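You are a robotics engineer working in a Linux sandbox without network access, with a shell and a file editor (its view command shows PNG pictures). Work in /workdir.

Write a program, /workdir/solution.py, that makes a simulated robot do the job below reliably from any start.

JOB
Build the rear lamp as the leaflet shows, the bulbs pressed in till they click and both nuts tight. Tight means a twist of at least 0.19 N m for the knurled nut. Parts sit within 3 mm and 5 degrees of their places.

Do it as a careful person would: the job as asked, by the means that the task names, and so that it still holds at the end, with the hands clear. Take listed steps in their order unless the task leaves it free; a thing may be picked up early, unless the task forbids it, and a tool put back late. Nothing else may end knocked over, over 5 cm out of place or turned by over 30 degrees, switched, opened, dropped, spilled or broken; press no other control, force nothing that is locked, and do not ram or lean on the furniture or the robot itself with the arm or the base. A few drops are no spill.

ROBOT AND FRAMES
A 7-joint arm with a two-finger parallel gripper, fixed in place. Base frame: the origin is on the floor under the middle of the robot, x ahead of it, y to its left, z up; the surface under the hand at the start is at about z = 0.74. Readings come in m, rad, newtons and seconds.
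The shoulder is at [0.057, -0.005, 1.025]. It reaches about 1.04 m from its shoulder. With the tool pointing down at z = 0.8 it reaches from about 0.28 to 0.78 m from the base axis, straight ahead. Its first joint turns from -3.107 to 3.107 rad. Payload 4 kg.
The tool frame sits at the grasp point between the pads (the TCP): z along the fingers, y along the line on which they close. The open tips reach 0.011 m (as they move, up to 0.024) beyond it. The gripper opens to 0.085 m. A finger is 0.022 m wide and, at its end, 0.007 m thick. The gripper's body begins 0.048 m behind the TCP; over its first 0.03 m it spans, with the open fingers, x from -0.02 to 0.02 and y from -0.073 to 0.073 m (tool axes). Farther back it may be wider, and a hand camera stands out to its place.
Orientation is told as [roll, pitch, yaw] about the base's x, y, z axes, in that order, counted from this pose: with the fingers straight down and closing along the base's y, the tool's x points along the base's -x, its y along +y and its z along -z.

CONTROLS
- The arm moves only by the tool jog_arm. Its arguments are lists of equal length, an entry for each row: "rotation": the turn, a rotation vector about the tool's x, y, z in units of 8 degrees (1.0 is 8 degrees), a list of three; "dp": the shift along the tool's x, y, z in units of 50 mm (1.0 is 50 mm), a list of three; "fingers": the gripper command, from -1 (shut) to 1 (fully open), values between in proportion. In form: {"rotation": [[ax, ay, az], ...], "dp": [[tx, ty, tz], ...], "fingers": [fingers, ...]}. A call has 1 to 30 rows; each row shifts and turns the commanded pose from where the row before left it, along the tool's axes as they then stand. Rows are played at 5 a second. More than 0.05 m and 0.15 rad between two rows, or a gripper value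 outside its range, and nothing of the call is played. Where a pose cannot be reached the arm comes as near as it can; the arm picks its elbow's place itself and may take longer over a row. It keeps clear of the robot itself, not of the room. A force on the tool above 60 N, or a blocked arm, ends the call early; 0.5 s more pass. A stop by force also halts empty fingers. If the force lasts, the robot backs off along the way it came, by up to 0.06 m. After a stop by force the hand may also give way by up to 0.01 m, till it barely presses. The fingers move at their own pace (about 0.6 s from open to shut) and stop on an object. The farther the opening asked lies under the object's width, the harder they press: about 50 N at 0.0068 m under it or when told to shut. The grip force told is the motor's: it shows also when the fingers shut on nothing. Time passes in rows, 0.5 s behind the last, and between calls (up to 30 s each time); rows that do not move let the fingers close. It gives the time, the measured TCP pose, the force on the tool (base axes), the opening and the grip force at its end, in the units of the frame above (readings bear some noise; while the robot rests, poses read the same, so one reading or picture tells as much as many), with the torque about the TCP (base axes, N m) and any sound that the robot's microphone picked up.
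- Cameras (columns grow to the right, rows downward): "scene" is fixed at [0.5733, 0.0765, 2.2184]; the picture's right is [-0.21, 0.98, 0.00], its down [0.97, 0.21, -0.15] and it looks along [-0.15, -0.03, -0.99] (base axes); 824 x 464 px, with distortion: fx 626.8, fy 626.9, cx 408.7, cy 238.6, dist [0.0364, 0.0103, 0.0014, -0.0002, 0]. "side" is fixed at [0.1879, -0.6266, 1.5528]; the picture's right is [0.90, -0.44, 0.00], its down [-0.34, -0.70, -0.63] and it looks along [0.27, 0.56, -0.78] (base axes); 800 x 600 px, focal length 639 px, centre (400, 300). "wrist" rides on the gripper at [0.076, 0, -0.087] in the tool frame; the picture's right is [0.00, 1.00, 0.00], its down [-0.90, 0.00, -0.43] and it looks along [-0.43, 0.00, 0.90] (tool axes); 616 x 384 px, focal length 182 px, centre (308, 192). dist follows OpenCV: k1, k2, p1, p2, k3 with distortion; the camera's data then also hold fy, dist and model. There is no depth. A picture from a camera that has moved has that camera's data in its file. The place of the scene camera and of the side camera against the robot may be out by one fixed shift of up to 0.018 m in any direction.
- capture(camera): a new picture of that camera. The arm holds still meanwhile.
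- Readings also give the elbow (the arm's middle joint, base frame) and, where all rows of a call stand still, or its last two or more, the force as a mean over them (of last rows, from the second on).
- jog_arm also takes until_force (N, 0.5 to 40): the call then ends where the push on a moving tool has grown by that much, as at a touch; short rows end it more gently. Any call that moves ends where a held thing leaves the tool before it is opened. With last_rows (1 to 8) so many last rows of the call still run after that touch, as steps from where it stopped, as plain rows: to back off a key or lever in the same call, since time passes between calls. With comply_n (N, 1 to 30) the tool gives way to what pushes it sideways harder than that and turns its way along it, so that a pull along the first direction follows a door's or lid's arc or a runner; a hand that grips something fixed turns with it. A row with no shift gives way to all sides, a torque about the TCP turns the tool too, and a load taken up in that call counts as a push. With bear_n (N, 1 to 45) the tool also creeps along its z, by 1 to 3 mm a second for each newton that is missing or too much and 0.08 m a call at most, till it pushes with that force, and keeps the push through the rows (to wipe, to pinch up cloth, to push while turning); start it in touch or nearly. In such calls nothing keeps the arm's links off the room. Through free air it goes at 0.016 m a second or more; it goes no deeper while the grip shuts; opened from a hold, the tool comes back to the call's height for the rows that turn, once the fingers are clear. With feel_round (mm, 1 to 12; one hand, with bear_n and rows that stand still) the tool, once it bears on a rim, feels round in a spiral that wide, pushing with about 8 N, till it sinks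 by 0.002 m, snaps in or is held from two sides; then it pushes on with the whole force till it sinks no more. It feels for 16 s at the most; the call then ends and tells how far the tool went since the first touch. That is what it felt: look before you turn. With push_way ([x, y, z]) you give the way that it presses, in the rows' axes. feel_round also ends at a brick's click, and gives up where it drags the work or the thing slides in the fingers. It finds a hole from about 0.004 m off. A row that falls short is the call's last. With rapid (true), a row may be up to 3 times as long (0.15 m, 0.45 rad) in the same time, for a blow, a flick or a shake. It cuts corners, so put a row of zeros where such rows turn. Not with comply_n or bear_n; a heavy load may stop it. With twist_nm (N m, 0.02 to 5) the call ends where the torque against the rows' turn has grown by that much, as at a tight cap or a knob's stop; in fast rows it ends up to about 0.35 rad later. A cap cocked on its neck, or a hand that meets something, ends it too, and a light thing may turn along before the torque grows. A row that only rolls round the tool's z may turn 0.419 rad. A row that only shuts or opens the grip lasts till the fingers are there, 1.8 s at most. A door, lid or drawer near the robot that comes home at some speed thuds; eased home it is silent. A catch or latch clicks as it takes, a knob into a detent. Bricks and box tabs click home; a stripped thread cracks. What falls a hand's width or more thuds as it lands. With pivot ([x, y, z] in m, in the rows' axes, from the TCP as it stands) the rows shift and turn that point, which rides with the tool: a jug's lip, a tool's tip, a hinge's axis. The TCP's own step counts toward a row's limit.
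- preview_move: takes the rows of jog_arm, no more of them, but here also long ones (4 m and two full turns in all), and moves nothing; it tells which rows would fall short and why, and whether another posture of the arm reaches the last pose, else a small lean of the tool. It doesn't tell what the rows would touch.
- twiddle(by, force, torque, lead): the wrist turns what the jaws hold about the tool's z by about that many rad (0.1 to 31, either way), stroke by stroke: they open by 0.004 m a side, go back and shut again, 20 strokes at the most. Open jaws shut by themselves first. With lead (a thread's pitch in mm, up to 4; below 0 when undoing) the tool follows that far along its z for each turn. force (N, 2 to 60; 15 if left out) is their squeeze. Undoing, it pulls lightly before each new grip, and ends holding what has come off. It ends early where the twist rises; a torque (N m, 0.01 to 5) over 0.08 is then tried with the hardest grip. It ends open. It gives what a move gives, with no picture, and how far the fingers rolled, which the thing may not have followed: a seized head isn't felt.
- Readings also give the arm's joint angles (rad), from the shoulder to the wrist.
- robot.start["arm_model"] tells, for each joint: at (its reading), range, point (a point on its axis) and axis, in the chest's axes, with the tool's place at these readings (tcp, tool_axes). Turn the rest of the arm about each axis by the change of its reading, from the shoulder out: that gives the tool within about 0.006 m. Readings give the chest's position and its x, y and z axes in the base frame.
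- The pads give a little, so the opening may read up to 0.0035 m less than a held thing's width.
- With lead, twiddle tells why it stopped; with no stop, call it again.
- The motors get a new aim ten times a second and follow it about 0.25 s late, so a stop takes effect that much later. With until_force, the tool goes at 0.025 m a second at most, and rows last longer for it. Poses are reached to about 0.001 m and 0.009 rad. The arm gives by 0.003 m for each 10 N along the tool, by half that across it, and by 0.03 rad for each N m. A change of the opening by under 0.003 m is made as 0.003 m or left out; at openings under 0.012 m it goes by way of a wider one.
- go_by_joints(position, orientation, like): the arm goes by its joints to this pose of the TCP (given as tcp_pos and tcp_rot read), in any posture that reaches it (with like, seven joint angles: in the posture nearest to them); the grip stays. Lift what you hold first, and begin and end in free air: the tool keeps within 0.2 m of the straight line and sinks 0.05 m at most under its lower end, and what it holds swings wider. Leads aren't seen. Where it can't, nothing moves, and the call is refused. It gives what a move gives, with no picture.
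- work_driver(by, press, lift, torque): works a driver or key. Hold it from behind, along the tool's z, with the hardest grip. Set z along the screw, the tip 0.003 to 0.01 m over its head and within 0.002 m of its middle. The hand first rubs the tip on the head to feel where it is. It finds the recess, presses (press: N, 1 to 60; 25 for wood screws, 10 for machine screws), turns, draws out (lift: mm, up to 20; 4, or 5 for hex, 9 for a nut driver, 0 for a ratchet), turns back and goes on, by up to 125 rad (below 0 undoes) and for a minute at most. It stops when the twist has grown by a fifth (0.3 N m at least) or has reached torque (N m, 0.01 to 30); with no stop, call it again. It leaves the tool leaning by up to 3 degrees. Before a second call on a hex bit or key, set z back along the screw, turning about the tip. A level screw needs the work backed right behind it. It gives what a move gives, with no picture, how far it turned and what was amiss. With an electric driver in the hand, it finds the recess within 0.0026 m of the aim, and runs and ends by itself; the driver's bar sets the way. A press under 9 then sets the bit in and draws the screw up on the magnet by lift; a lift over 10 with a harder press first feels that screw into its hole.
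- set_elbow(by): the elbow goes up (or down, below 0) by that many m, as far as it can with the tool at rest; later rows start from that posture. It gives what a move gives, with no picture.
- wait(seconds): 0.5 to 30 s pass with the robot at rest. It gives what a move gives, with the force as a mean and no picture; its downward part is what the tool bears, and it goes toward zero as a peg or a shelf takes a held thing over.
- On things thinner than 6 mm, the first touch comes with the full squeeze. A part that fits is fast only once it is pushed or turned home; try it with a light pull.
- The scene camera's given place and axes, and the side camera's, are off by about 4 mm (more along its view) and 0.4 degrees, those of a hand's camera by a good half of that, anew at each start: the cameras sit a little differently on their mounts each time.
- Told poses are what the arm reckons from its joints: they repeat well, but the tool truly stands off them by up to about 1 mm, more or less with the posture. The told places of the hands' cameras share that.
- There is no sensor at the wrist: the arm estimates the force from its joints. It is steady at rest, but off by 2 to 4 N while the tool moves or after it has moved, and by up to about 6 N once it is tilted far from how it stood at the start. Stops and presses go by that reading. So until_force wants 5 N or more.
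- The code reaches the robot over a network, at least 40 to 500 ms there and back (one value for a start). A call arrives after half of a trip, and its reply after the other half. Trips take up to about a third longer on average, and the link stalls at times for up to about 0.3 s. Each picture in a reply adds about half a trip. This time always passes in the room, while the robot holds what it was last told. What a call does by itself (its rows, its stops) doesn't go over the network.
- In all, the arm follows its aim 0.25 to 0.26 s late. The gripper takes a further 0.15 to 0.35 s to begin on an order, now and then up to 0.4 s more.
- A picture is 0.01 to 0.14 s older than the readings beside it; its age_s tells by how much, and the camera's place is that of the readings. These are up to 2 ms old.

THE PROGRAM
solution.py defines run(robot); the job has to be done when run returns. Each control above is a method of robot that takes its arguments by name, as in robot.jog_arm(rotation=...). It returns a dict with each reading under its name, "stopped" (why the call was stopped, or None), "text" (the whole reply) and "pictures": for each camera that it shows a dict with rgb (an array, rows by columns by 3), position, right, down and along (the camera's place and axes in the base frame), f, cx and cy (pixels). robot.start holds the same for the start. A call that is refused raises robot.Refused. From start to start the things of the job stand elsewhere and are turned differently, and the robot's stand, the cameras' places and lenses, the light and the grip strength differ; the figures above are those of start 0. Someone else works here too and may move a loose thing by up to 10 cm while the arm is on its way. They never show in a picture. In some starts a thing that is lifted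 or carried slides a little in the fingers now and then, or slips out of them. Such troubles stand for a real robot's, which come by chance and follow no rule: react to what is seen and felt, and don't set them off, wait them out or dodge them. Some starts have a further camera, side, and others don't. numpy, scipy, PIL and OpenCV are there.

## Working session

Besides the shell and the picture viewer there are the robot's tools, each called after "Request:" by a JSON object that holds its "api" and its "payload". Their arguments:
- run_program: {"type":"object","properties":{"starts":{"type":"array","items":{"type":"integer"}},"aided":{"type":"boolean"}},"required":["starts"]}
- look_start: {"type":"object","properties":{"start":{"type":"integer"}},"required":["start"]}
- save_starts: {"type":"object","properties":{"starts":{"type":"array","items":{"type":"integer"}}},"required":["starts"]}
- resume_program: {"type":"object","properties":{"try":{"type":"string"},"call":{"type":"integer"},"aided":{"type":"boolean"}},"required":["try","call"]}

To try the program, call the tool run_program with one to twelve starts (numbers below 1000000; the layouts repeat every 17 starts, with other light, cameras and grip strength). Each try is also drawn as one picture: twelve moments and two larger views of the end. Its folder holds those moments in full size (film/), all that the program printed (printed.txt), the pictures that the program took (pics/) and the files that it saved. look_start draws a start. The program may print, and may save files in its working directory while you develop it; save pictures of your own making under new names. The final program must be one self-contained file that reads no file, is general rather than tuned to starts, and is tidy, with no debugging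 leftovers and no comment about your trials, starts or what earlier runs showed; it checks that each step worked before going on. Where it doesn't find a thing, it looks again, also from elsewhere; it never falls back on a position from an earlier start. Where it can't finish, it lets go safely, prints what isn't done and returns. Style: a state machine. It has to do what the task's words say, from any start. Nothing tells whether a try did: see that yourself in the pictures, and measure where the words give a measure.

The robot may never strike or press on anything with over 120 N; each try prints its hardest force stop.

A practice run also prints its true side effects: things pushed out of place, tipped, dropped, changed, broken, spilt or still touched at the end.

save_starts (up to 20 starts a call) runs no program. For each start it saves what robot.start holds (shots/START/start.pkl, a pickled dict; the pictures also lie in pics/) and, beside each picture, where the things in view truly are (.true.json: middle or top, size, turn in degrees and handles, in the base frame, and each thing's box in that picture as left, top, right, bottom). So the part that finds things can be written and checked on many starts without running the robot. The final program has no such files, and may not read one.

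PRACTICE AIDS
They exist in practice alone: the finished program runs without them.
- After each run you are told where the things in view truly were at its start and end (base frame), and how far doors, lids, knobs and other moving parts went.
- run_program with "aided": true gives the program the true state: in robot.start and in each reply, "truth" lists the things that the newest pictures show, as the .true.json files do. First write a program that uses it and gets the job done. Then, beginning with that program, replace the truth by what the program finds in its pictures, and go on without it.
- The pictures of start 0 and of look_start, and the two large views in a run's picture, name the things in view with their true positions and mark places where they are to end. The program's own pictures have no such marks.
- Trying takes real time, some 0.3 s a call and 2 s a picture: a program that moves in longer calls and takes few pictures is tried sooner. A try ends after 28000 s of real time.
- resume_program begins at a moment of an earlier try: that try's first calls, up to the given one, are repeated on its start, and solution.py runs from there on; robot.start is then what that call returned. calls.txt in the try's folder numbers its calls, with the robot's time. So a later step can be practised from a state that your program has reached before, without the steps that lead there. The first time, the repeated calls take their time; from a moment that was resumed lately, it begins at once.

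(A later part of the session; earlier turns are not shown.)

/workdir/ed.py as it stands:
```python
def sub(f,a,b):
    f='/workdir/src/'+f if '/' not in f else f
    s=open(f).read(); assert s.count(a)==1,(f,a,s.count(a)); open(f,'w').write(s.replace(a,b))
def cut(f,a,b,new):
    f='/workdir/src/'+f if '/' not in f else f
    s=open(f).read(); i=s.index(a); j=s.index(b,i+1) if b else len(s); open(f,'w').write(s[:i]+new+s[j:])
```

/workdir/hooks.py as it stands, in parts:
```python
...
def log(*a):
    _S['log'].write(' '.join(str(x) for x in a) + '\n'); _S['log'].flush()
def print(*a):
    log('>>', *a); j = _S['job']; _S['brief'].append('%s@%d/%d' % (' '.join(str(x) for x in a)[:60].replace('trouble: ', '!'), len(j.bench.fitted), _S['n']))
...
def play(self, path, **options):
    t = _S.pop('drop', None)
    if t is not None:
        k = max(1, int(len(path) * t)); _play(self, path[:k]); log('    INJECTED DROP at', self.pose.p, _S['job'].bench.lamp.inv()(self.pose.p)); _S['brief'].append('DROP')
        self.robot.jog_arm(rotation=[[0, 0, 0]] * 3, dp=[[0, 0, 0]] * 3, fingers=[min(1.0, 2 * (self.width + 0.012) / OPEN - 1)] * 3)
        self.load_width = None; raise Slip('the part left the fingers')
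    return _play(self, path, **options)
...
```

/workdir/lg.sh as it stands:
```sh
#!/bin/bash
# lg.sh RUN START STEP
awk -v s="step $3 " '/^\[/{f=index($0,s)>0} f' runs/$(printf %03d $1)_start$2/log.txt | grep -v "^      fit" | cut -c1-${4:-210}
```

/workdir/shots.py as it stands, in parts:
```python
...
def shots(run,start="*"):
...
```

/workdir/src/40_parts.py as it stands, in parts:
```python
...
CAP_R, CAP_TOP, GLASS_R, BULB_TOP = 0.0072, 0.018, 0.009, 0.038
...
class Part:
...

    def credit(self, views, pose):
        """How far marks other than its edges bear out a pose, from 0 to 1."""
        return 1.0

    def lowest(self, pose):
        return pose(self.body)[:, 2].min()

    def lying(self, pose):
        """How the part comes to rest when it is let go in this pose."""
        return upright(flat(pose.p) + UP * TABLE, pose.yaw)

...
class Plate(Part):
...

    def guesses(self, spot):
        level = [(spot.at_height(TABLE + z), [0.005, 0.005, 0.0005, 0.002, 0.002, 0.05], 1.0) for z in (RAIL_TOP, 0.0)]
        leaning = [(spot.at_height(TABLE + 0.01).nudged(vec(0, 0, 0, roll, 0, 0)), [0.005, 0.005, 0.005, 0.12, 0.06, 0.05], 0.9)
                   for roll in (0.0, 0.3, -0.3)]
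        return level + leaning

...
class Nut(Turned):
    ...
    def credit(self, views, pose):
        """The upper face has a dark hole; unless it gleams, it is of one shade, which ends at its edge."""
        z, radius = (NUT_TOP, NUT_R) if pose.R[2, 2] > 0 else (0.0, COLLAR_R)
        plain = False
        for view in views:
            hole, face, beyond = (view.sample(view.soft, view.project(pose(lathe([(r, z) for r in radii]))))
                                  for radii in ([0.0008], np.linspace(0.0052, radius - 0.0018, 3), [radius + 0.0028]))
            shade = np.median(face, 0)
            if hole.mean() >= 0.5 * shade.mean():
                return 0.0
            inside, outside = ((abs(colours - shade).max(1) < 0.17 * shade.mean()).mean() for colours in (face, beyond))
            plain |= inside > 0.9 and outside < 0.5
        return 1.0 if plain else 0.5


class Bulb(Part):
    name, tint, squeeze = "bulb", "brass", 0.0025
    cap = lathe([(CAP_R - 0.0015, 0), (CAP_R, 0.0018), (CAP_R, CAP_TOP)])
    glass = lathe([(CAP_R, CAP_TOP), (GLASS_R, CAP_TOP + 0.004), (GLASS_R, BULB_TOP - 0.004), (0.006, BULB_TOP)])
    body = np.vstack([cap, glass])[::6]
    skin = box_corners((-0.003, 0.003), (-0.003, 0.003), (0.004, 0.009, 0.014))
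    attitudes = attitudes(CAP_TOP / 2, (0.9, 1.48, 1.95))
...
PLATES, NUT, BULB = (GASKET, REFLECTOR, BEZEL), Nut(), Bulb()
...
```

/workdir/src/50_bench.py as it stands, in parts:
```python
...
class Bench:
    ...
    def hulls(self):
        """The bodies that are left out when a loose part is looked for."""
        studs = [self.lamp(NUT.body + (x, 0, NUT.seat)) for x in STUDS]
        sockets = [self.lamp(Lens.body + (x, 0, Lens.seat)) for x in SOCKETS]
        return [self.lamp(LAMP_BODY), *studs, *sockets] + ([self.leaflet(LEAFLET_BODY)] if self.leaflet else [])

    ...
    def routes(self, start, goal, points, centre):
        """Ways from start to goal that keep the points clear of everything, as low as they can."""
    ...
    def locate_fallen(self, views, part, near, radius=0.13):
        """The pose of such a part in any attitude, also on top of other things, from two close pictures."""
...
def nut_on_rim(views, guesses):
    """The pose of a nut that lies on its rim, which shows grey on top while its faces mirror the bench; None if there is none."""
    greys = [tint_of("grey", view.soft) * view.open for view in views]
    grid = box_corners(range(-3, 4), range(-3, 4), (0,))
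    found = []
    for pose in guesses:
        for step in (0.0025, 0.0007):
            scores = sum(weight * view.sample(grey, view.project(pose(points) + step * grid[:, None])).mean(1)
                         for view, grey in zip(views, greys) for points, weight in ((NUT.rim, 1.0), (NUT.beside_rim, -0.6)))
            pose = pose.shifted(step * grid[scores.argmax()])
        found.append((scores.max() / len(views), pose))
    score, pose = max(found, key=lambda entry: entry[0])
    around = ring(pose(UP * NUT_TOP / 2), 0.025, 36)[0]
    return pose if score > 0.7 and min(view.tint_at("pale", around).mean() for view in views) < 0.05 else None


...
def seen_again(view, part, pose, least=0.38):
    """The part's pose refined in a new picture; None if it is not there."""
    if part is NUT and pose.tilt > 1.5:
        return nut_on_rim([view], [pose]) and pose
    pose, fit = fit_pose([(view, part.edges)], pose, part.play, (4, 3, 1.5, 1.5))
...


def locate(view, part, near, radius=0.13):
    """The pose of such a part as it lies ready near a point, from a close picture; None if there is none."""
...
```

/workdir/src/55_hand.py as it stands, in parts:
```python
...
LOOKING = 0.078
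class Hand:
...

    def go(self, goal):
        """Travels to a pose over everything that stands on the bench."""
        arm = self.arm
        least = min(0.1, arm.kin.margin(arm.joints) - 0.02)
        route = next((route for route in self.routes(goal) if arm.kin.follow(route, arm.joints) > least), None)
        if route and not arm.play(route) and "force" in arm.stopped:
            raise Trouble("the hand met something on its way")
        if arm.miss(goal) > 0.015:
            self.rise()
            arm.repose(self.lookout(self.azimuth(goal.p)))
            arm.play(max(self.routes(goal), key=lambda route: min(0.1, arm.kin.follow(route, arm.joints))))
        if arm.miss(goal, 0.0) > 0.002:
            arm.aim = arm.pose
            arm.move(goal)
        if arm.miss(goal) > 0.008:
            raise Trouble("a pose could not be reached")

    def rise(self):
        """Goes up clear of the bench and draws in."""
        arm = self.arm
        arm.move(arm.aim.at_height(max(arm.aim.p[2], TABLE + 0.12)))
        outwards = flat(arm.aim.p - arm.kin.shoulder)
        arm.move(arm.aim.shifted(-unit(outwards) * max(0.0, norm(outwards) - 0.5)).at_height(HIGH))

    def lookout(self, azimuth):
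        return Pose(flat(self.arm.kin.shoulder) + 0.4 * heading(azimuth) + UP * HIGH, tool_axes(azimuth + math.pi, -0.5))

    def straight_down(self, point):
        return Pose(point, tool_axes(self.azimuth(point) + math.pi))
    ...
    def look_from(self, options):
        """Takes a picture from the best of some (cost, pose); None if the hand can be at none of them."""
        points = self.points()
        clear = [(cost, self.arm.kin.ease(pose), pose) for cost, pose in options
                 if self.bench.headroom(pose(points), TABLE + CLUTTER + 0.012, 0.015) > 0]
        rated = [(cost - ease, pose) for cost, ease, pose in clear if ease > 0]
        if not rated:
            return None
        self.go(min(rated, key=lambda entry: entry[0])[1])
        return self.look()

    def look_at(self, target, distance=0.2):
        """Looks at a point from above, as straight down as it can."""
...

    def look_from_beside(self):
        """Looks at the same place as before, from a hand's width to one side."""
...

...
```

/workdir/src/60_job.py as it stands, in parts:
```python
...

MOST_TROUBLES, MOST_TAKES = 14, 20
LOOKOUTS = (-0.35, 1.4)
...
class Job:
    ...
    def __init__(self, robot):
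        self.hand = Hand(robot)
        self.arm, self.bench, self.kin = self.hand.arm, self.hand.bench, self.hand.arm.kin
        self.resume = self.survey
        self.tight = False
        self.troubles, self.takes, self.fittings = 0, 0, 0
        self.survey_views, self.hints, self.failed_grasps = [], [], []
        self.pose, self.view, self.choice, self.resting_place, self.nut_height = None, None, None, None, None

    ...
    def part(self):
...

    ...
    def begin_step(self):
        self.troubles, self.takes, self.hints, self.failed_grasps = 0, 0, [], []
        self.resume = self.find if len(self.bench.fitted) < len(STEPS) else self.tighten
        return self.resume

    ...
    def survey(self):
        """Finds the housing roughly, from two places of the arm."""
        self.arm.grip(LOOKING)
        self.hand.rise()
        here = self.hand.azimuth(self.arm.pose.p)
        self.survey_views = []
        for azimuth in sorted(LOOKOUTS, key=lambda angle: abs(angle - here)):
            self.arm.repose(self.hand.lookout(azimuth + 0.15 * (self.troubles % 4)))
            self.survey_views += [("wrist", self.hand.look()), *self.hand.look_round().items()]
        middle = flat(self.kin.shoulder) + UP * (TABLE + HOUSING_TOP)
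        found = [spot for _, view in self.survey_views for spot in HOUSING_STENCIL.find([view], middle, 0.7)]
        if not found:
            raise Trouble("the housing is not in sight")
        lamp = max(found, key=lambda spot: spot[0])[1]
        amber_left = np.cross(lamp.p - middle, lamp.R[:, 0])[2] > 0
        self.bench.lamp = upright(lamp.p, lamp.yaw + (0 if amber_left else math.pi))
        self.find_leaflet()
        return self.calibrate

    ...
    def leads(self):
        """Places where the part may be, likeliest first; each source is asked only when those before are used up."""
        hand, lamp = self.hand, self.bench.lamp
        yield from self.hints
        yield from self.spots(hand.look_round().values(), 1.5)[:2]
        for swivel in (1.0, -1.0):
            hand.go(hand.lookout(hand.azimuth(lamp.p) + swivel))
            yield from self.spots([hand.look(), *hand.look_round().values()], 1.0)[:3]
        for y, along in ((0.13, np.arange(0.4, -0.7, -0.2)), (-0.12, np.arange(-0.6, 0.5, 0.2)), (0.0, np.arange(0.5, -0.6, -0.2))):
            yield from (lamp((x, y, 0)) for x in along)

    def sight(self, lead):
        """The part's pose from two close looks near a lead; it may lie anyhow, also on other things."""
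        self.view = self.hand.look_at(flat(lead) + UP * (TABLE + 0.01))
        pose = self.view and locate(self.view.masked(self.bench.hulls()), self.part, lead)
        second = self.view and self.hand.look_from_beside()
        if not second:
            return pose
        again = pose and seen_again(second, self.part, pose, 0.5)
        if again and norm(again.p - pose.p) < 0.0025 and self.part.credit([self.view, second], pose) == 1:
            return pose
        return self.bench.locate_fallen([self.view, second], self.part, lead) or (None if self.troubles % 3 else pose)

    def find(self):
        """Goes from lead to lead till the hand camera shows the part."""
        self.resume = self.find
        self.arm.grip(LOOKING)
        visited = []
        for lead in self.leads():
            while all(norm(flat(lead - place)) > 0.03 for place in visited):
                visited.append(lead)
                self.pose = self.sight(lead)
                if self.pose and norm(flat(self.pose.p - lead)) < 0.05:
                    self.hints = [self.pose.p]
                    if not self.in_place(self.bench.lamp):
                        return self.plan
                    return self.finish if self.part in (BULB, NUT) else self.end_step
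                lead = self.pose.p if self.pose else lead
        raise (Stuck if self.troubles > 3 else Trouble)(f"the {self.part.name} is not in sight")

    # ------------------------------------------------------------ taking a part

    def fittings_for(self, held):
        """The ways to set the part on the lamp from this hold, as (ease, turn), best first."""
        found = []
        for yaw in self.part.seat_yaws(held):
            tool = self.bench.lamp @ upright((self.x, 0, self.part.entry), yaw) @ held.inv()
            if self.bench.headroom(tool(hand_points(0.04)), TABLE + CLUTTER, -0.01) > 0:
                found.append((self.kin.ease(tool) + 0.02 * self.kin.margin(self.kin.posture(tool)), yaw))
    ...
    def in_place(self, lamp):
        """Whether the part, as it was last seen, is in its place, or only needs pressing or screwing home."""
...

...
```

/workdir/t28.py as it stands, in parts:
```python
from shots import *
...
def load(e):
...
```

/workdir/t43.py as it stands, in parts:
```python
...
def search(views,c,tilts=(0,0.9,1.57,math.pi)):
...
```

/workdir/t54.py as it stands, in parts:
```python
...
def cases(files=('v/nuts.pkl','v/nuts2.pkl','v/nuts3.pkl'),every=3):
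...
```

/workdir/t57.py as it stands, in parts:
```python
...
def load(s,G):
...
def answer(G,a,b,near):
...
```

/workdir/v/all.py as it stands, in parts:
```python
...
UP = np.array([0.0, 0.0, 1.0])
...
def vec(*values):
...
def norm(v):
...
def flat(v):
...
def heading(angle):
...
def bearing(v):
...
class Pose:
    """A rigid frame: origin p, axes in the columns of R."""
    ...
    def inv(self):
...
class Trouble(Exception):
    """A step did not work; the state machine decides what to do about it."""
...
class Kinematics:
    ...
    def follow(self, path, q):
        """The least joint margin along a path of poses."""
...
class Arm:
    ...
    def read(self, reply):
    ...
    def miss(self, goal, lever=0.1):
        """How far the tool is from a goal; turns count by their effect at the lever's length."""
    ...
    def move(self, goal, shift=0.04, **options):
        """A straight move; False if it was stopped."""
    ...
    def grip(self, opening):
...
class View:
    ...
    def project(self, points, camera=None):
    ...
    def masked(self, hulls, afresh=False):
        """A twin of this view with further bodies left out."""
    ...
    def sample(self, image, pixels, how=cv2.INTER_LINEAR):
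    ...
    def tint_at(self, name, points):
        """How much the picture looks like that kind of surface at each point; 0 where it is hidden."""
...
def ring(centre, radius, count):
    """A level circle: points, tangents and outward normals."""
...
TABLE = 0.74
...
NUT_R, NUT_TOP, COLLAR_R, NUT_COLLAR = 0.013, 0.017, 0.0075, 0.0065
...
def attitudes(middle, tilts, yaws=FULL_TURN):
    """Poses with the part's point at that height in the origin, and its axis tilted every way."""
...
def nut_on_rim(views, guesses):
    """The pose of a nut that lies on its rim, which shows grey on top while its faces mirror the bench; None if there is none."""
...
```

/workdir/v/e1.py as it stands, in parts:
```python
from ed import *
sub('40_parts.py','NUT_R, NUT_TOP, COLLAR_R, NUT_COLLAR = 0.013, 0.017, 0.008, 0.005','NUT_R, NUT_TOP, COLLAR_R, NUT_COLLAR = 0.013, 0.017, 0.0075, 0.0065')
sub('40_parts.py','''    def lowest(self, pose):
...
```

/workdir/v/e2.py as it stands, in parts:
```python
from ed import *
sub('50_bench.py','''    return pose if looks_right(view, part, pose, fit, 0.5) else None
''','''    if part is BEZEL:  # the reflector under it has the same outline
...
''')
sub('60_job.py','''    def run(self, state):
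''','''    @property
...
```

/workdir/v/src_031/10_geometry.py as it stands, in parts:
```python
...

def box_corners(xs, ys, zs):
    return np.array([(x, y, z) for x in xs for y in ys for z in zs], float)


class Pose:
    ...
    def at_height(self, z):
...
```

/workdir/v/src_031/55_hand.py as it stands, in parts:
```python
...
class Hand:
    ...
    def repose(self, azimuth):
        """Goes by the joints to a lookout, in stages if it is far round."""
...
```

View /workdir/v/a.png

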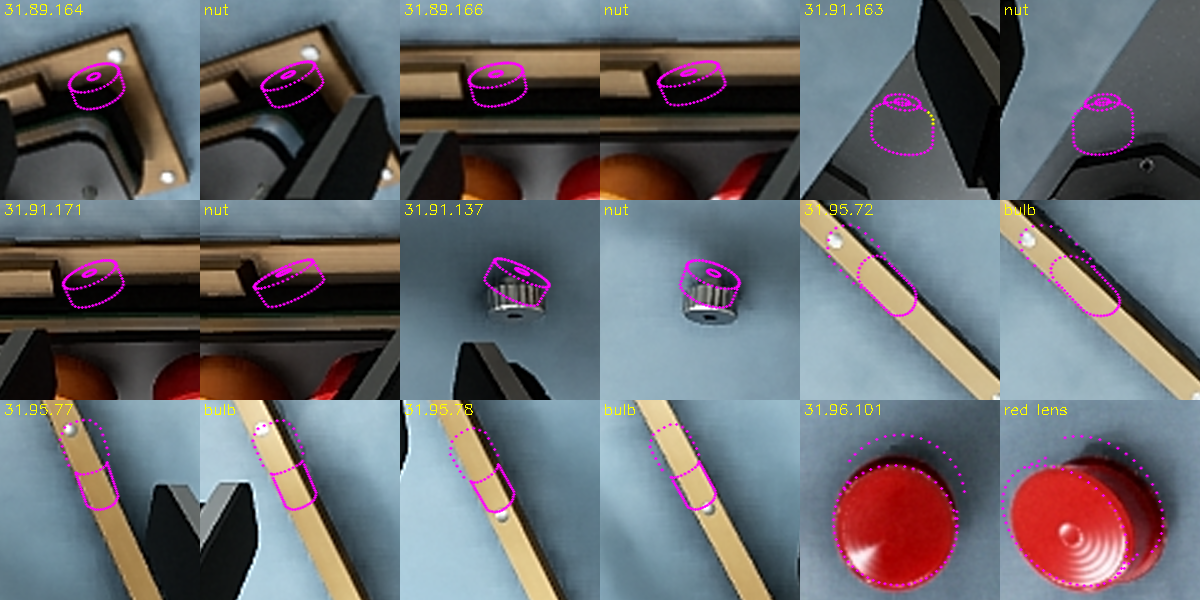

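```bash
cd /workdir && ./lg.sh 31 95 4 190 | head -50; cat > t59.py <<'E'
from t54 import *
import t57,re
def marks(V,p):
    out=[]
    for v in V:
        ang=np.linspace(-0.9,0.9,40)
        # the part of the rim that faces the camera
        eye=p.inv()(v.camera.p); a0=bearing(eye)
        P=np.array([[heading(a0+a)*NUT_R+UP*z for a in ang] for z in (0.009,0.0115,0.014)])
        L=v.sample(v.rgb,v.project(p(P)),cv2.INTER_CUBIC).mean(-1).mean(0)
        hp=L-cv2.GaussianBlur(L[None],(0,0),3)[0]
        around=ring(p(UP*NUT_TOP/2),0.025,36)[0]
        out.append((round(float(hp.std()),1),round(float(L.mean())),round(float(v.tint_at('grey',around).mean()),2),round(float(v.tint_at('pale',around).mean()),2)))
    return out
for e,V,t,c,b in cases(every=1000):
    if t['tilt']!=90: continue
    G=[Pose(c)@a for a in attitudes(0.0085,(math.pi/2,),np.radians(np.arange(0,360,10)))]
    p=nut_on_rim(V,G); print(e['start'],e['i'],p and marks(V,p))
for arg in '31.89.164 31.89.166 31.91.163 31.91.171 31.91.137'.split():
    run,st,i=arg.split('.'); i=int(i); d='runs/%03d_start%s'%(int(run),st)
    S=pickle.load(open(d+'/shots.pkl','rb')); a,b=S[i],S[i+1]
    nears=[vec(*map(float,m.split())) for m in re.findall(r'fallen near \[(.*?)\]',open(d+'/log.txt').read())]
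    c=vec(*a['pic']['position']); near=min(nears,key=lambda n:norm(flat(n-c)))
    p=t57.answer(globals(),a,b,near); print('FALSE',arg,marks([t57.load(s,globals()) for s in (a,b)],p))
E
python3 t59.py
```

```text
[find] step 4 call 273 shot 65 t=429 p=[0.541 0.349 0.876] q=[ 0.4  0.9 -0.6  1.2  0.5  1.2 -0.3]
      fallen near [0.426  0.5527 0.749 ] -> None None [([0.475, 0.225, 0.752], 109), ([0.54, 0.412, 0.791], 0), ([0.54, 0.35, 0.791], 0)] cpu 3.3
      fallen near [0.633  0.5557 0.749 ] -> None None [([0.475, 0.225, 0.752], 109), ([0.54, 0.412, 0.791], 0), ([0.54, 0.35, 0.791], 0)] cpu 2.9
      fallen near [0.4108 0.749  0.7718] -> [0.4292 0.6602 0.755 ] [ 0.0692 -0.8702  0.4878] [([0.475, 0.225, 0.752], 109), ([0.54, 0.412, 0.791], 0), ([0.54, 0.35, 0.791], 0)] cpu 3.1
      fallen near [0.4279 0.6766 0.7459] -> None None [([0.475, 0.225, 0.752], 109), ([0.54, 0.412, 0.791], 0), ([0.54, 0.35, 0.791], 0)] cpu 3.2
      fallen near [0.41   0.349  0.7718] -> [0.4802 0.2251 0.7717] [ 0.4325 -0.78   -0.4524] [([0.475, 0.225, 0.752], 109), ([0.54, 0.412, 0.791], 0), ([0.54, 0.35, 0.791], 0)] cpu 3.1
      fallen near [0.4721 0.2398 0.7802] -> [0.4753 0.2234 0.7538] [-0.737   0.5752 -0.3549] [([0.475, 0.225, 0.752], 109), ([0.54, 0.412, 0.791], 0), ([0.54, 0.35, 0.791], 0)] cpu 3.1
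    found bulb [0.4753 0.2234 0.7538] tilt 1.93 [([0.475, 0.225, 0.752], 109), ([0.54, 0.412, 0.791], 0), ([0.54, 0.35, 0.791], 0)] cpu 26.2
[plan] step 4 call 323 shot 85 t=514 p=[0.47  0.134 0.863] q=[ 0.   0.6 -0.4  1.8  0.3  0.8 -0. ]
    grasp 1 cost 0.30 risk 1.26 ease 0.07 pitch 1.04 w 0.018/0.028 rest None plates 0 cpu 0.2
[take] step 4 call 323 shot 85 t=514 p=[0.47  0.134 0.863] q=[ 0.   0.6 -0.4  1.8  0.3  0.8 -0. ]
[bring] step 4 call 334 shot 87 t=534 p=[0.456 0.24  0.794] q=[ 1.5  1.1  0.5  1.9  0.8  0.8 -2.5]
    INJECTED DROP at [0.4554 0.2388 0.8187] [-0.1101  0.0844  0.0469]
>> trouble: the part left the fingers
[recover] step 4 call 336 shot 87 t=535 p=[0.455 0.239 0.819] q=[ 1.5  1.   0.6  1.9  0.8  0.8 -2.5]
      #337 jog_arm t=539 p=[0.4563, 0.2394, 0.7775] F=[-0.2, -1.7, -0.5] T=[-0.29, 0.06, -0.21] w=0.0153/0 stop='touch' heard=None 
[find] step 4 call 339 shot 87 t=542 p=[0.456 0.239 0.838] q=[ 1.5  1.   0.6  1.9  0.8  0.8 -2.5]
    found bulb [0.4473 0.2079 0.7484] tilt 1.49 [([0.447, 0.21, 0.749], 85), ([0.54, 0.412, 0.791], 0), ([0.54, 0.35, 0.791], 0)] cpu 1.1
[plan] step 4 call 352 shot 91 t=558 p=[0.435 0.083 0.864] q=[-0.   0.4 -0.3  2.   0.2  0.7  0. ]
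    grasp 0 cost 0.00 risk 0.71 ease 0.63 pitch 0.79 w 0.018/0.038 rest None plates 0 cpu 0.1
[take] step 4 call 352 shot 91 t=558 p=[0.435 0.083 0.864] q=[-0.   0.4 -0.3  2.   0.2  0.7  0. ]
[bring] step 4 call 361 shot 93 t=574 p=[0.449 0.23  0.798] q=[ 1.   1.1  0.4  1.2  0.1  1.4 -2.4]
      held [ 0.3  0.  27.8] now [ 0.3 -0.   0.2] 0.3  TRUE [0.4 0.7 0.3] 0
      held [ 0.3  0.  27.8] now [ 0.3 -0.   0.2] 0.3  TRUE [0.5 0.2 0.2] 0
    lined up [-61.7  -0.1  16.7 -84.5 -19.7  16.6]
[insert] step 4 call 372 shot 95 t=592 p=[0.529 0.3   0.829] q=[ 0.7  1.  -0.3  1.4  1.   1.3  0.8]
      height 16.7 (enough 8.0)
      height 6.0 (enough 8.0)
      height 6.0 (enough 8.0)
[press] step 4 call 376 shot 95 t=598 p=[0.528 0.3   0.879] q=[ 0.7  0.9 -0.3  1.4  1.   1.4  0.8]
      #378 jog_arm t=608 p=[0.5394, 0.2871, 0.8359] F=[-0.1, 0.7, 1.5] T=[-0.07, 0.21, -0.08] w=0.0000/43 stop='touch' heard=None 
      #390 jog_arm t=619 p=[0.5389, 0.2871, 0.8342] F=[-4.3, -0.8, 34.0] T=[0.1, -0.08, 0.16] w=0.0000/43 stop='' heard='snap' 
71 149 [(44.9, 183, 0.0, 0.0), (48.1, 183, 0.04, 0.0)]
71 160 [(43.3, 166, 0.0, 0.0), (51.9, 186, 0.03, 0.0)]
71 168 [(42.0, 177, 0.03, 0.0), (41.6, 146, 0.0, 0.0)]
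71 183 [(39.0, 191, 0.05, 0.0), (42.8, 164, 0.04, 0.0)]
71 187 [(40.9, 170, 0.05, 0.0), (39.6, 174, 0.04, 0.0)]
72 138 [(27.7, 179, 0.06, 0.0), (28.2, 183, 0.13, 0.04)]
72 140 [(33.3, 169, 0.0, 0.0), (36.7, 153, 0.0, 0.0)]
84 138 [(22.4, 171, 0.0, 0.0), (18.2, 139, 0.0, 0.0)]
84 143 [(22.8, 161, 0.0, 0.0), (19.8, 148, 0.0, 0.0)]
84 192 [(16.2, 150, 0.0, 0.0), (20.1, 185, 0.0, 0.0)]
84 235 [(14.8, 131, 0.0, 0.0), (19.4, 172, 0.0, 0.0)]
0 19 [(29.1, 154, 0.06, 0.0), (25.9, 151, 0.08, 0.03)]
0 34 [(25.3, 150, 0.01, 0.0), (32.0, 195, 0.09, 0.03)]
13 13 None
2 19 [(33.0, 165, 0.11, 0.07), (29.0, 186, 0.09, 0.03)]
2 25 [(39.0, 185, 0.01, 0.0), (36.9, 179, 0.04, 0.0)]
2 28 [(37.8, 163, 0.0, 0.0), (32.7, 166, 0.0, 0.0)]
2 30 [(32.0, 180, 0.0, 0.0), (34.1, 173, 0.0, 0.0)]
2 33 [(34.1, 178, 0.0, 0.0), (29.2, 152, 0.05, 0.0)]
2 36 [(37.8, 180, 0.01, 0.0), (29.8, 152, 0.05, 0.0)]
5 22 [(36.5, 185, 0.0, 0.0), (37.8, 157, 0.0, 0.0)]
5 28 [(29.9, 179, 0.03, 0.0), (33.5, 156, 0.04, 0.0)]
6 16 [(35.2, 183, 0.04, 0.0), (32.3, 182, 0.02, 0.02)]
6 22 [(15.1, 122, 0.0, 0.0), (30.1, 178, 0.0, 0.0)]
6 31 [(25.7, 161, 0.0, 0.0), (25.8, 161, 0.0, 0.0)]
6 33 [(35.7, 170, 0.0, 0.0), (11.9, 120, 0.0, 0.0)]
7 31 [(19.0, 168, 0.0, 0.0), (19.2, 173, 0.0, 0.0)]
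7 33 [(19.6, 182, 0.0, 0.0), (24.3, 186, 0.0, 0.0)]
7 36 [(27.2, 187, 0.0, 0.0), (35.4, 186, 0.0, 0.0)]
9 25 [(24.6, 175, 0.0, 0.0), (23.8, 162, 0.0, 0.0)]
89 104 [(26.1, 169, 0.16, 0.0), (31.9, 202, 0.08, 0.0)]
89 110 [(32.7, 143, 0.0, 0.0), (31.9, 172, 0.0, 0.0)]
89 123 [(27.6, 140, 0.0, 0.0), (30.4, 166, 0.0, 0.0)]
91 286 [(47.6, 132, 0.0, 0.0), (53.5, 158, 0.0, 0.0)]
91 301 [(40.0, 129, 0.0, 0.0), (49.8, 172, 0.0, 0.0)]
95 161 [(57.9, 170, 0.0, 0.0), (50.0, 181, 0.0, 0.0)]
95 165 [(53.7, 171, 0.0, 0.0), (45.7, 170, 0.0, 0.0)]
FALSE 31.89.164 [(1.6, 8, 0.36, 0.04), (1.4, 9, 0.2, 0.07)]
FALSE 31.89.166 [(0.9, 8, 0.43, 0.0), (2.3, 12, 0.47, 0.0)]
FALSE 31.91.163 [(0.8, 84, 0.06, 0.0), (0.7, 69, 0.38, 0.02)]
FALSE 31.91.171 [(1.7, 7, 0.37, 0.0), (2.8, 15, 0.35, 0.0)]
FALSE 31.91.137 [(7.3, 68, 0.0, 0.0), (17.0, 100, 0.0, 0.0)]
```

```bash
cd /workdir && python3 - <<'E'
from ed import *
sub('50_bench.py','''    around = ring(pose(UP * NUT_TOP / 2), 0.025, 36)[0]
    return pose if score > 0.7 and min(view.tint_at("pale", around).mean() for view in views) < 0.05 else None
''','''    alone = min(view.tint_at("pale", ring(pose(UP * NUT_TOP / 2), 0.025, 36)[0]).mean() for view in views) < 0.05
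    return pose if score > 0.7 and alone and all(NUT.shows_knurl(view, pose) for view in views) else None
''')
sub('40_parts.py','''        return 1.0 if plain else 0.5
''','''        return 1.0 if plain else 0.5

    def shows_knurl(self, view, pose):
        """Whether the side of the rim that faces the camera is striped."""
        angles = bearing(pose.inv()(view.camera.p)) + np.linspace(-0.9, 0.9, 40)
        points = [[heading(angle) * NUT_R + UP * z for angle in angles] for z in (0.009, 0.0115, 0.014)]
        shades = view.sample(view.rgb, view.project(pose(points)), cv2.INTER_CUBIC).mean((0, 2))[None]
        return (shades - cv2.GaussianBlur(shades, (0, 0), 3)).std() > 6
''')
sub('40_parts.py','''    def guesses(self, spot):
        return [(spot.at_height(TABLE + 0.0077)''','''    def credit(self, views, pose):
        """Unlike a stretch of wooden rail, the cap differs in colour from what lies beyond its ends."""
        for view in views:
            colours = view.sample(view.soft, view.project(pose(box_corners((0,), (0,), (-0.005, CAP_TOP / 2, CAP_TOP + 0.005)))))
            if np.ptp(colours, axis=0).max() > 0.2 * colours.mean():
                return 1.0
        return 0.0

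    def guesses(self, spot):
        return [(spot.at_height(TABLE + 0.0077)''')
# the search
sub('55_hand.py','''    def go(self, goal):
        """Travels to a pose over everything that stands on the bench."""
        arm = self.arm
''','''    def go(self, goal):
        if not self.travel(goal):
            raise Trouble("a pose could not be reached")

    def travel(self, goal):
        """Travels towards a pose over everything that stands on the bench; False if the arm falls short of it."""
        arm = self.arm
''')
cut('55_hand.py','        if arm.miss(goal) > 0.015:','    def rise(','''        if self.arrive(goal):
            return True
        self.rise()
        arm.repose(self.lookout(self.azimuth(goal.p)))
        arm.play(max(self.routes(goal), key=lambda route: min(0.1, arm.kin.follow(route, arm.joints))))
        return self.arrive(goal)

    def arrive(self, goal):
        """Makes up for a small shortfall; whether the tool is at the pose then."""
        arm = self.arm
        if arm.miss(goal, 0.0) > 0.002 and arm.miss(goal) < 0.015:
            arm.aim = arm.pose
            arm.move(goal)
        return arm.miss(goal) < 0.008

''')
sub('55_hand.py','''    def lookout(self, azimuth):
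''','''    def lookout(self, azimuth):
        """A pose high up and near the shoulder, not so far round that the hand would meet the robot's body."""
        azimuth = float(np.clip(azimuth, -1.6, 1.6))
''')
sub('55_hand.py','''        self.go(min(rated, key=lambda entry: entry[0])[1])''','''        self.travel(min(rated, key=lambda entry: entry[0])[1])''')
sub('60_job.py','''            hand.go(hand.lookout(hand.azimuth(lamp.p) + swivel))''','''            hand.travel(hand.lookout(hand.azimuth(lamp.p) + swivel))''')
sub('60_job.py','azimuth + 0.15 * (self.troubles % 4)','azimuth - 0.15 * (self.troubles % 4)')
cut('60_job.py','    def sight(self, lead):','    # ------------------------------------------------------------ taking a part','''    def sight(self, lead):
        """The part's pose from two close looks near a lead; it may lie anyhow, also on other things."""
        self.view = self.hand.look_at(flat(lead) + UP * (TABLE + 0.01))
        ready = self.view and locate(self.view.masked(self.bench.hulls()), self.part, lead)
        second = self.view and self.hand.look_from_beside()
        if not second:
            return ready
        credit = self.part.credit([self.view, second], ready) if ready else 0.0
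        again = ready and seen_again(second, self.part, ready, 0.5)
        if credit == 1 and again and norm(again.p - ready.p) < 0.0025:
            return ready
        return self.bench.locate_fallen([self.view, second], self.part, lead) or (ready if credit and self.troubles % 3 == 0 else None)

    def find(self):
        """Goes from lead to lead till the hand camera shows the part; a place that keeps failing waits for the next search."""
        self.resume = self.find
        self.arm.grip(LOOKING)
        visited = []
        for lead in self.leads():
            while not count_near(lead, visited) and count_near(lead, self.finds) < MOST_FINDS:
                visited.append(lead)
                self.pose = self.sight(lead)
                if self.pose and norm(flat(self.pose.p - lead)) < 0.05 and count_near(self.pose.p, self.finds) < MOST_FINDS:
                    self.hints = [self.pose.p]
                    if self.in_place(self.bench.lamp):
                        return self.finish if self.part in (BULB, NUT) else self.end_step
                    self.finds.append(self.pose.p)
                    return self.plan
                lead = self.pose.p if self.pose else lead
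        self.finds, self.searches = [], self.searches + 1
        raise (Trouble if self.searches < MOST_SEARCHES else Stuck)(f"the {self.part.name} is not in sight")

''')
sub('60_job.py','MOST_TROUBLES, MOST_TAKES = 14, 20','MOST_TROUBLES, MOST_TAKES, MOST_SEARCHES, MOST_FINDS = 20, 24, 4, 5')
sub('60_job.py','''        self.troubles, self.takes, self.fittings = 0, 0, 0
        self.survey_views, self.hints, self.failed_grasps = [], [], []''','''        self.troubles, self.takes, self.searches, self.fittings = 0, 0, 0, 0
        self.survey_views, self.hints, self.finds, self.failed_grasps = [], [], [], []''')
sub('60_job.py','''        self.troubles, self.takes, self.hints, self.failed_grasps = 0, 0, [], []''','''        self.troubles, self.takes, self.searches = 0, 0, 0
        self.hints, self.finds, self.failed_grasps = [], [], []''')
sub('10_geometry.py','''def box_corners(''','''def count_near(place, others, within=0.03):
    return sum(norm(flat(place - other)) < within for other in others)


def box_corners(''')
E
sed -i 's/def go(self, goal):\n    step/XX/' hooks.py; time timeout 575 python3 t57.py 029 "l" 
```

```text
029_start69 93 red lens [(180, 0.12)] | old None | new None
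029_start71 88 red lens [(0, 0.03)] | old ok 0mm 2/0 | new WRONG 7mm 12/0
029_start80 38 bulb [(85, 0.05)] | old WRONG 20mm 91/85 | new WRONG 20mm 91/85
029_start80 97 bulb [(0, 0.08)] | old None | new None
029_start80 99 bulb [(0, 0.13)] | old None | new None
029_start80 107 bulb [(85, 0.04)] | old ok 0mm 97/85 | new WRONG 19mm 88/85
029_start84 92 amber lens [(0, 0.02)] | old ok 2mm 2/0 | new None
029_start80 145 red lens [(180, 0.09)] | old WRONG 6mm 19/180 | new ok 1mm 178/180
029_start80 166 red lens [(180, 0.08)] | old WRONG 4mm 13/180 | new ok 1mm 179/180
029_start80 224 red lens [(0, 0.04)] | old ok 1mm 1/0 | new WRONG 6mm 11/0
('amber lens', True, 'ok', 'None') 1
('amber lens', True, 'ok', 'ok') 2
('bezel', True, 'ok', 'ok') 4
('bulb', False, 'None', 'None') 3
('bulb', True, 'None', 'None') 2
('bulb', True, 'WRONG', 'WRONG') 1
('bulb', True, 'ok', 'WRONG') 1
('bulb', True, 'ok', 'ok') 18
('red lens', False, 'None', 'None') 17
('red lens', True, 'None', 'None') 1
('red lens', True, 'WRONG', 'ok') 2
('red lens', True, 'ok', 'WRONG') 2
('red lens', True, 'ok', 'ok') 8
('reflector', True, 'ok', 'ok') 2
('white lens', False, 'None', 'None') 2
('white lens', True, 'ok', 'ok') 9
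real	3m12.060s
user	5m49.737s
sys	0m1.496s
```

```bash
cd /workdir && ls && wc -l src/*.py && cat build.sh && cat t57.py
```

```text
__pycache__
build.sh
dev.py
drops.py
drops2.py
ed.py
exp
hooks.py
lg.sh
lib.py
mont.py
pics
resume.py
runs
shots
shots.py
solution.py
src
start0
stats.py
t1.py
t10.py
t11.py
t12.py
t13.py
t14.py
t15.py
t16.py
t17.py
t18.py
t19.py
t2.py
t20.py
t21.py
t22.py
t23.py
t24.py
t25.py
t26.py
t27.py
t28.py
t29.py
t3.py
t30.py
t31.py
t32.py
t33.py
t34.py
t35.py
t36.py
t37.py
t38.py
t39.py
t4.py
t40.py
t41.py
t42.py
t43.py
t44.py
t45.py
t46.py
t47.py
t48.py
t49.py
t5.py
t50.py
t51.py
t52.py
t53.py
t54.py
t55.py
t56.py
t57.py
t58.py
t59.py
t6.py
t7.py
t8.py
t9.py
v
   11 src/00_head.py
  105 src/10_geometry.py
  260 src/20_arm.py
  204 src/30_view.py
  100 src/35_stencil.py
  416 src/40_parts.py
  225 src/50_bench.py
  150 src/55_hand.py
  509 src/60_job.py
 1980 total
#!/bin/bash
# build.sh extra... : concatenates src/*.py and the extra files into solution.py
cd /workdir; cat src/*.py "$@" > solution.py; python3 -m py_compile solution.py
# all pairs of looks in which locate_fallen is asked on the robot, for every part: old against new
from shots import *
import time
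OLD={}; exec(''.join(open(f).read() for f in sorted(glob.glob('/workdir/v/src_031/*.py'))),OLD)
def load(s,G):
    m=G['Mount'](); m.true=G['Pose'](*s['mount']); p=dict(s['pic']); p['rgb']=cv2.imdecode(p['rgb'],1); return G['View'](p,s['width'],m)
def pairs(d):
    S=pickle.load(open(d+'/shots.pkl','rb')); n={}
    for i,(a,b) in enumerate(zip(S,S[1:])):
        if a['tag']==b['tag']=='find wrist' and a['step']<11 and a['truth'] is not None and np.abs(vec(*a['pic']['along'])-b['pic']['along']).max()<0.02 and b['call']-a['call']<5 and 0.04<norm(vec(*a['pic']['position'])-b['pic']['position'])<0.11:
            c,al=vec(*a['pic']['position']),vec(*a['pic']['along']); part=STEPS[a['step']][0]
            v=load(a,globals()); sight=v.tool.R[:,2]
            T=[t for t in a['truth']+b['truth'] if part.name in t['name'] and t['centre'][2]>0.73]
            yield i,a,b,part,T
def answer(G,a,b,near):
    B=G['Bench'](); B.lamp=G['Pose'](*a['lamp']); B.leaflet=G['Pose'](*a['leaflet']); B.fitted=G['STEPS'][:a['step']]; part=G['STEPS'][a['step']][0]
    return B.locate_fallen([load(a,G),load(b,G)],part,near)
def verdict(p,part,T):
    if p is None: return 'None'
    c=p((0,0,part.body[:,2].max()/2)); t=min(T,key=lambda t:norm(c-t['centre'])) if T else None
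    if not t or norm(c-t['centre'])>0.02: return 'FALSE %s'%c.round(2)
    tilt=math.degrees(math.acos(min(1,p.R[2,2]))); e=norm(c-t['centre'])*1000
    bad=e>4.5 or (part is not BULB and abs(tilt-t['tilt'])>12)
    return '%s %.0fmm %d/%d'%('WRONG' if bad else 'ok',e,tilt,t['tilt'])
def one(d):
    import re
    log=open(d+'/log.txt').read(); nears=[vec(*map(float,m.split())) for m in re.findall(r'fallen near \[(.*?)\]',log)]
    out=[]; seen={}
    for i,a,b,part,T in pairs(d):
        if not nears: break
        c=vec(*a['pic']['position']); near=min(nears,key=lambda n:norm(flat(n-c)))
        if norm(flat(near-c))>0.11: continue
        key=(a['step'],tuple(near.round(2))); seen[key]=seen.get(key,0)+1
        if seen[key]>1: continue
        if len(sys.argv)>2 and sys.argv[2] not in part.name: continue
        has=[(t['tilt'],round(norm(flat(near-t['centre'])),2)) for t in T if norm(flat(near-t['centre']))<0.13 and t['centre'][2]<0.8]
        o,n=(verdict(answer(G,a,b,near),part,T) for G in (OLD,globals()))
        out.append((part.name,bool(has),o.split()[0],n.split()[0]))
        if o.split()[0]!=n.split()[0] or n.split()[0] in('WRONG','FALSE') or (has and n=='None'): print(d[5:],i,part.name,has[:1],'| old',o,'| new',n,flush=True)
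    return out
if __name__=='__main__':
    from multiprocessing import Pool
    import collections
    R=sum(Pool(2).map(one,sorted(glob.glob('runs/'+sys.argv[1]+'_*')),1),[])
    for k,v in sorted(collections.Counter(R).items()): print(k,v)
```

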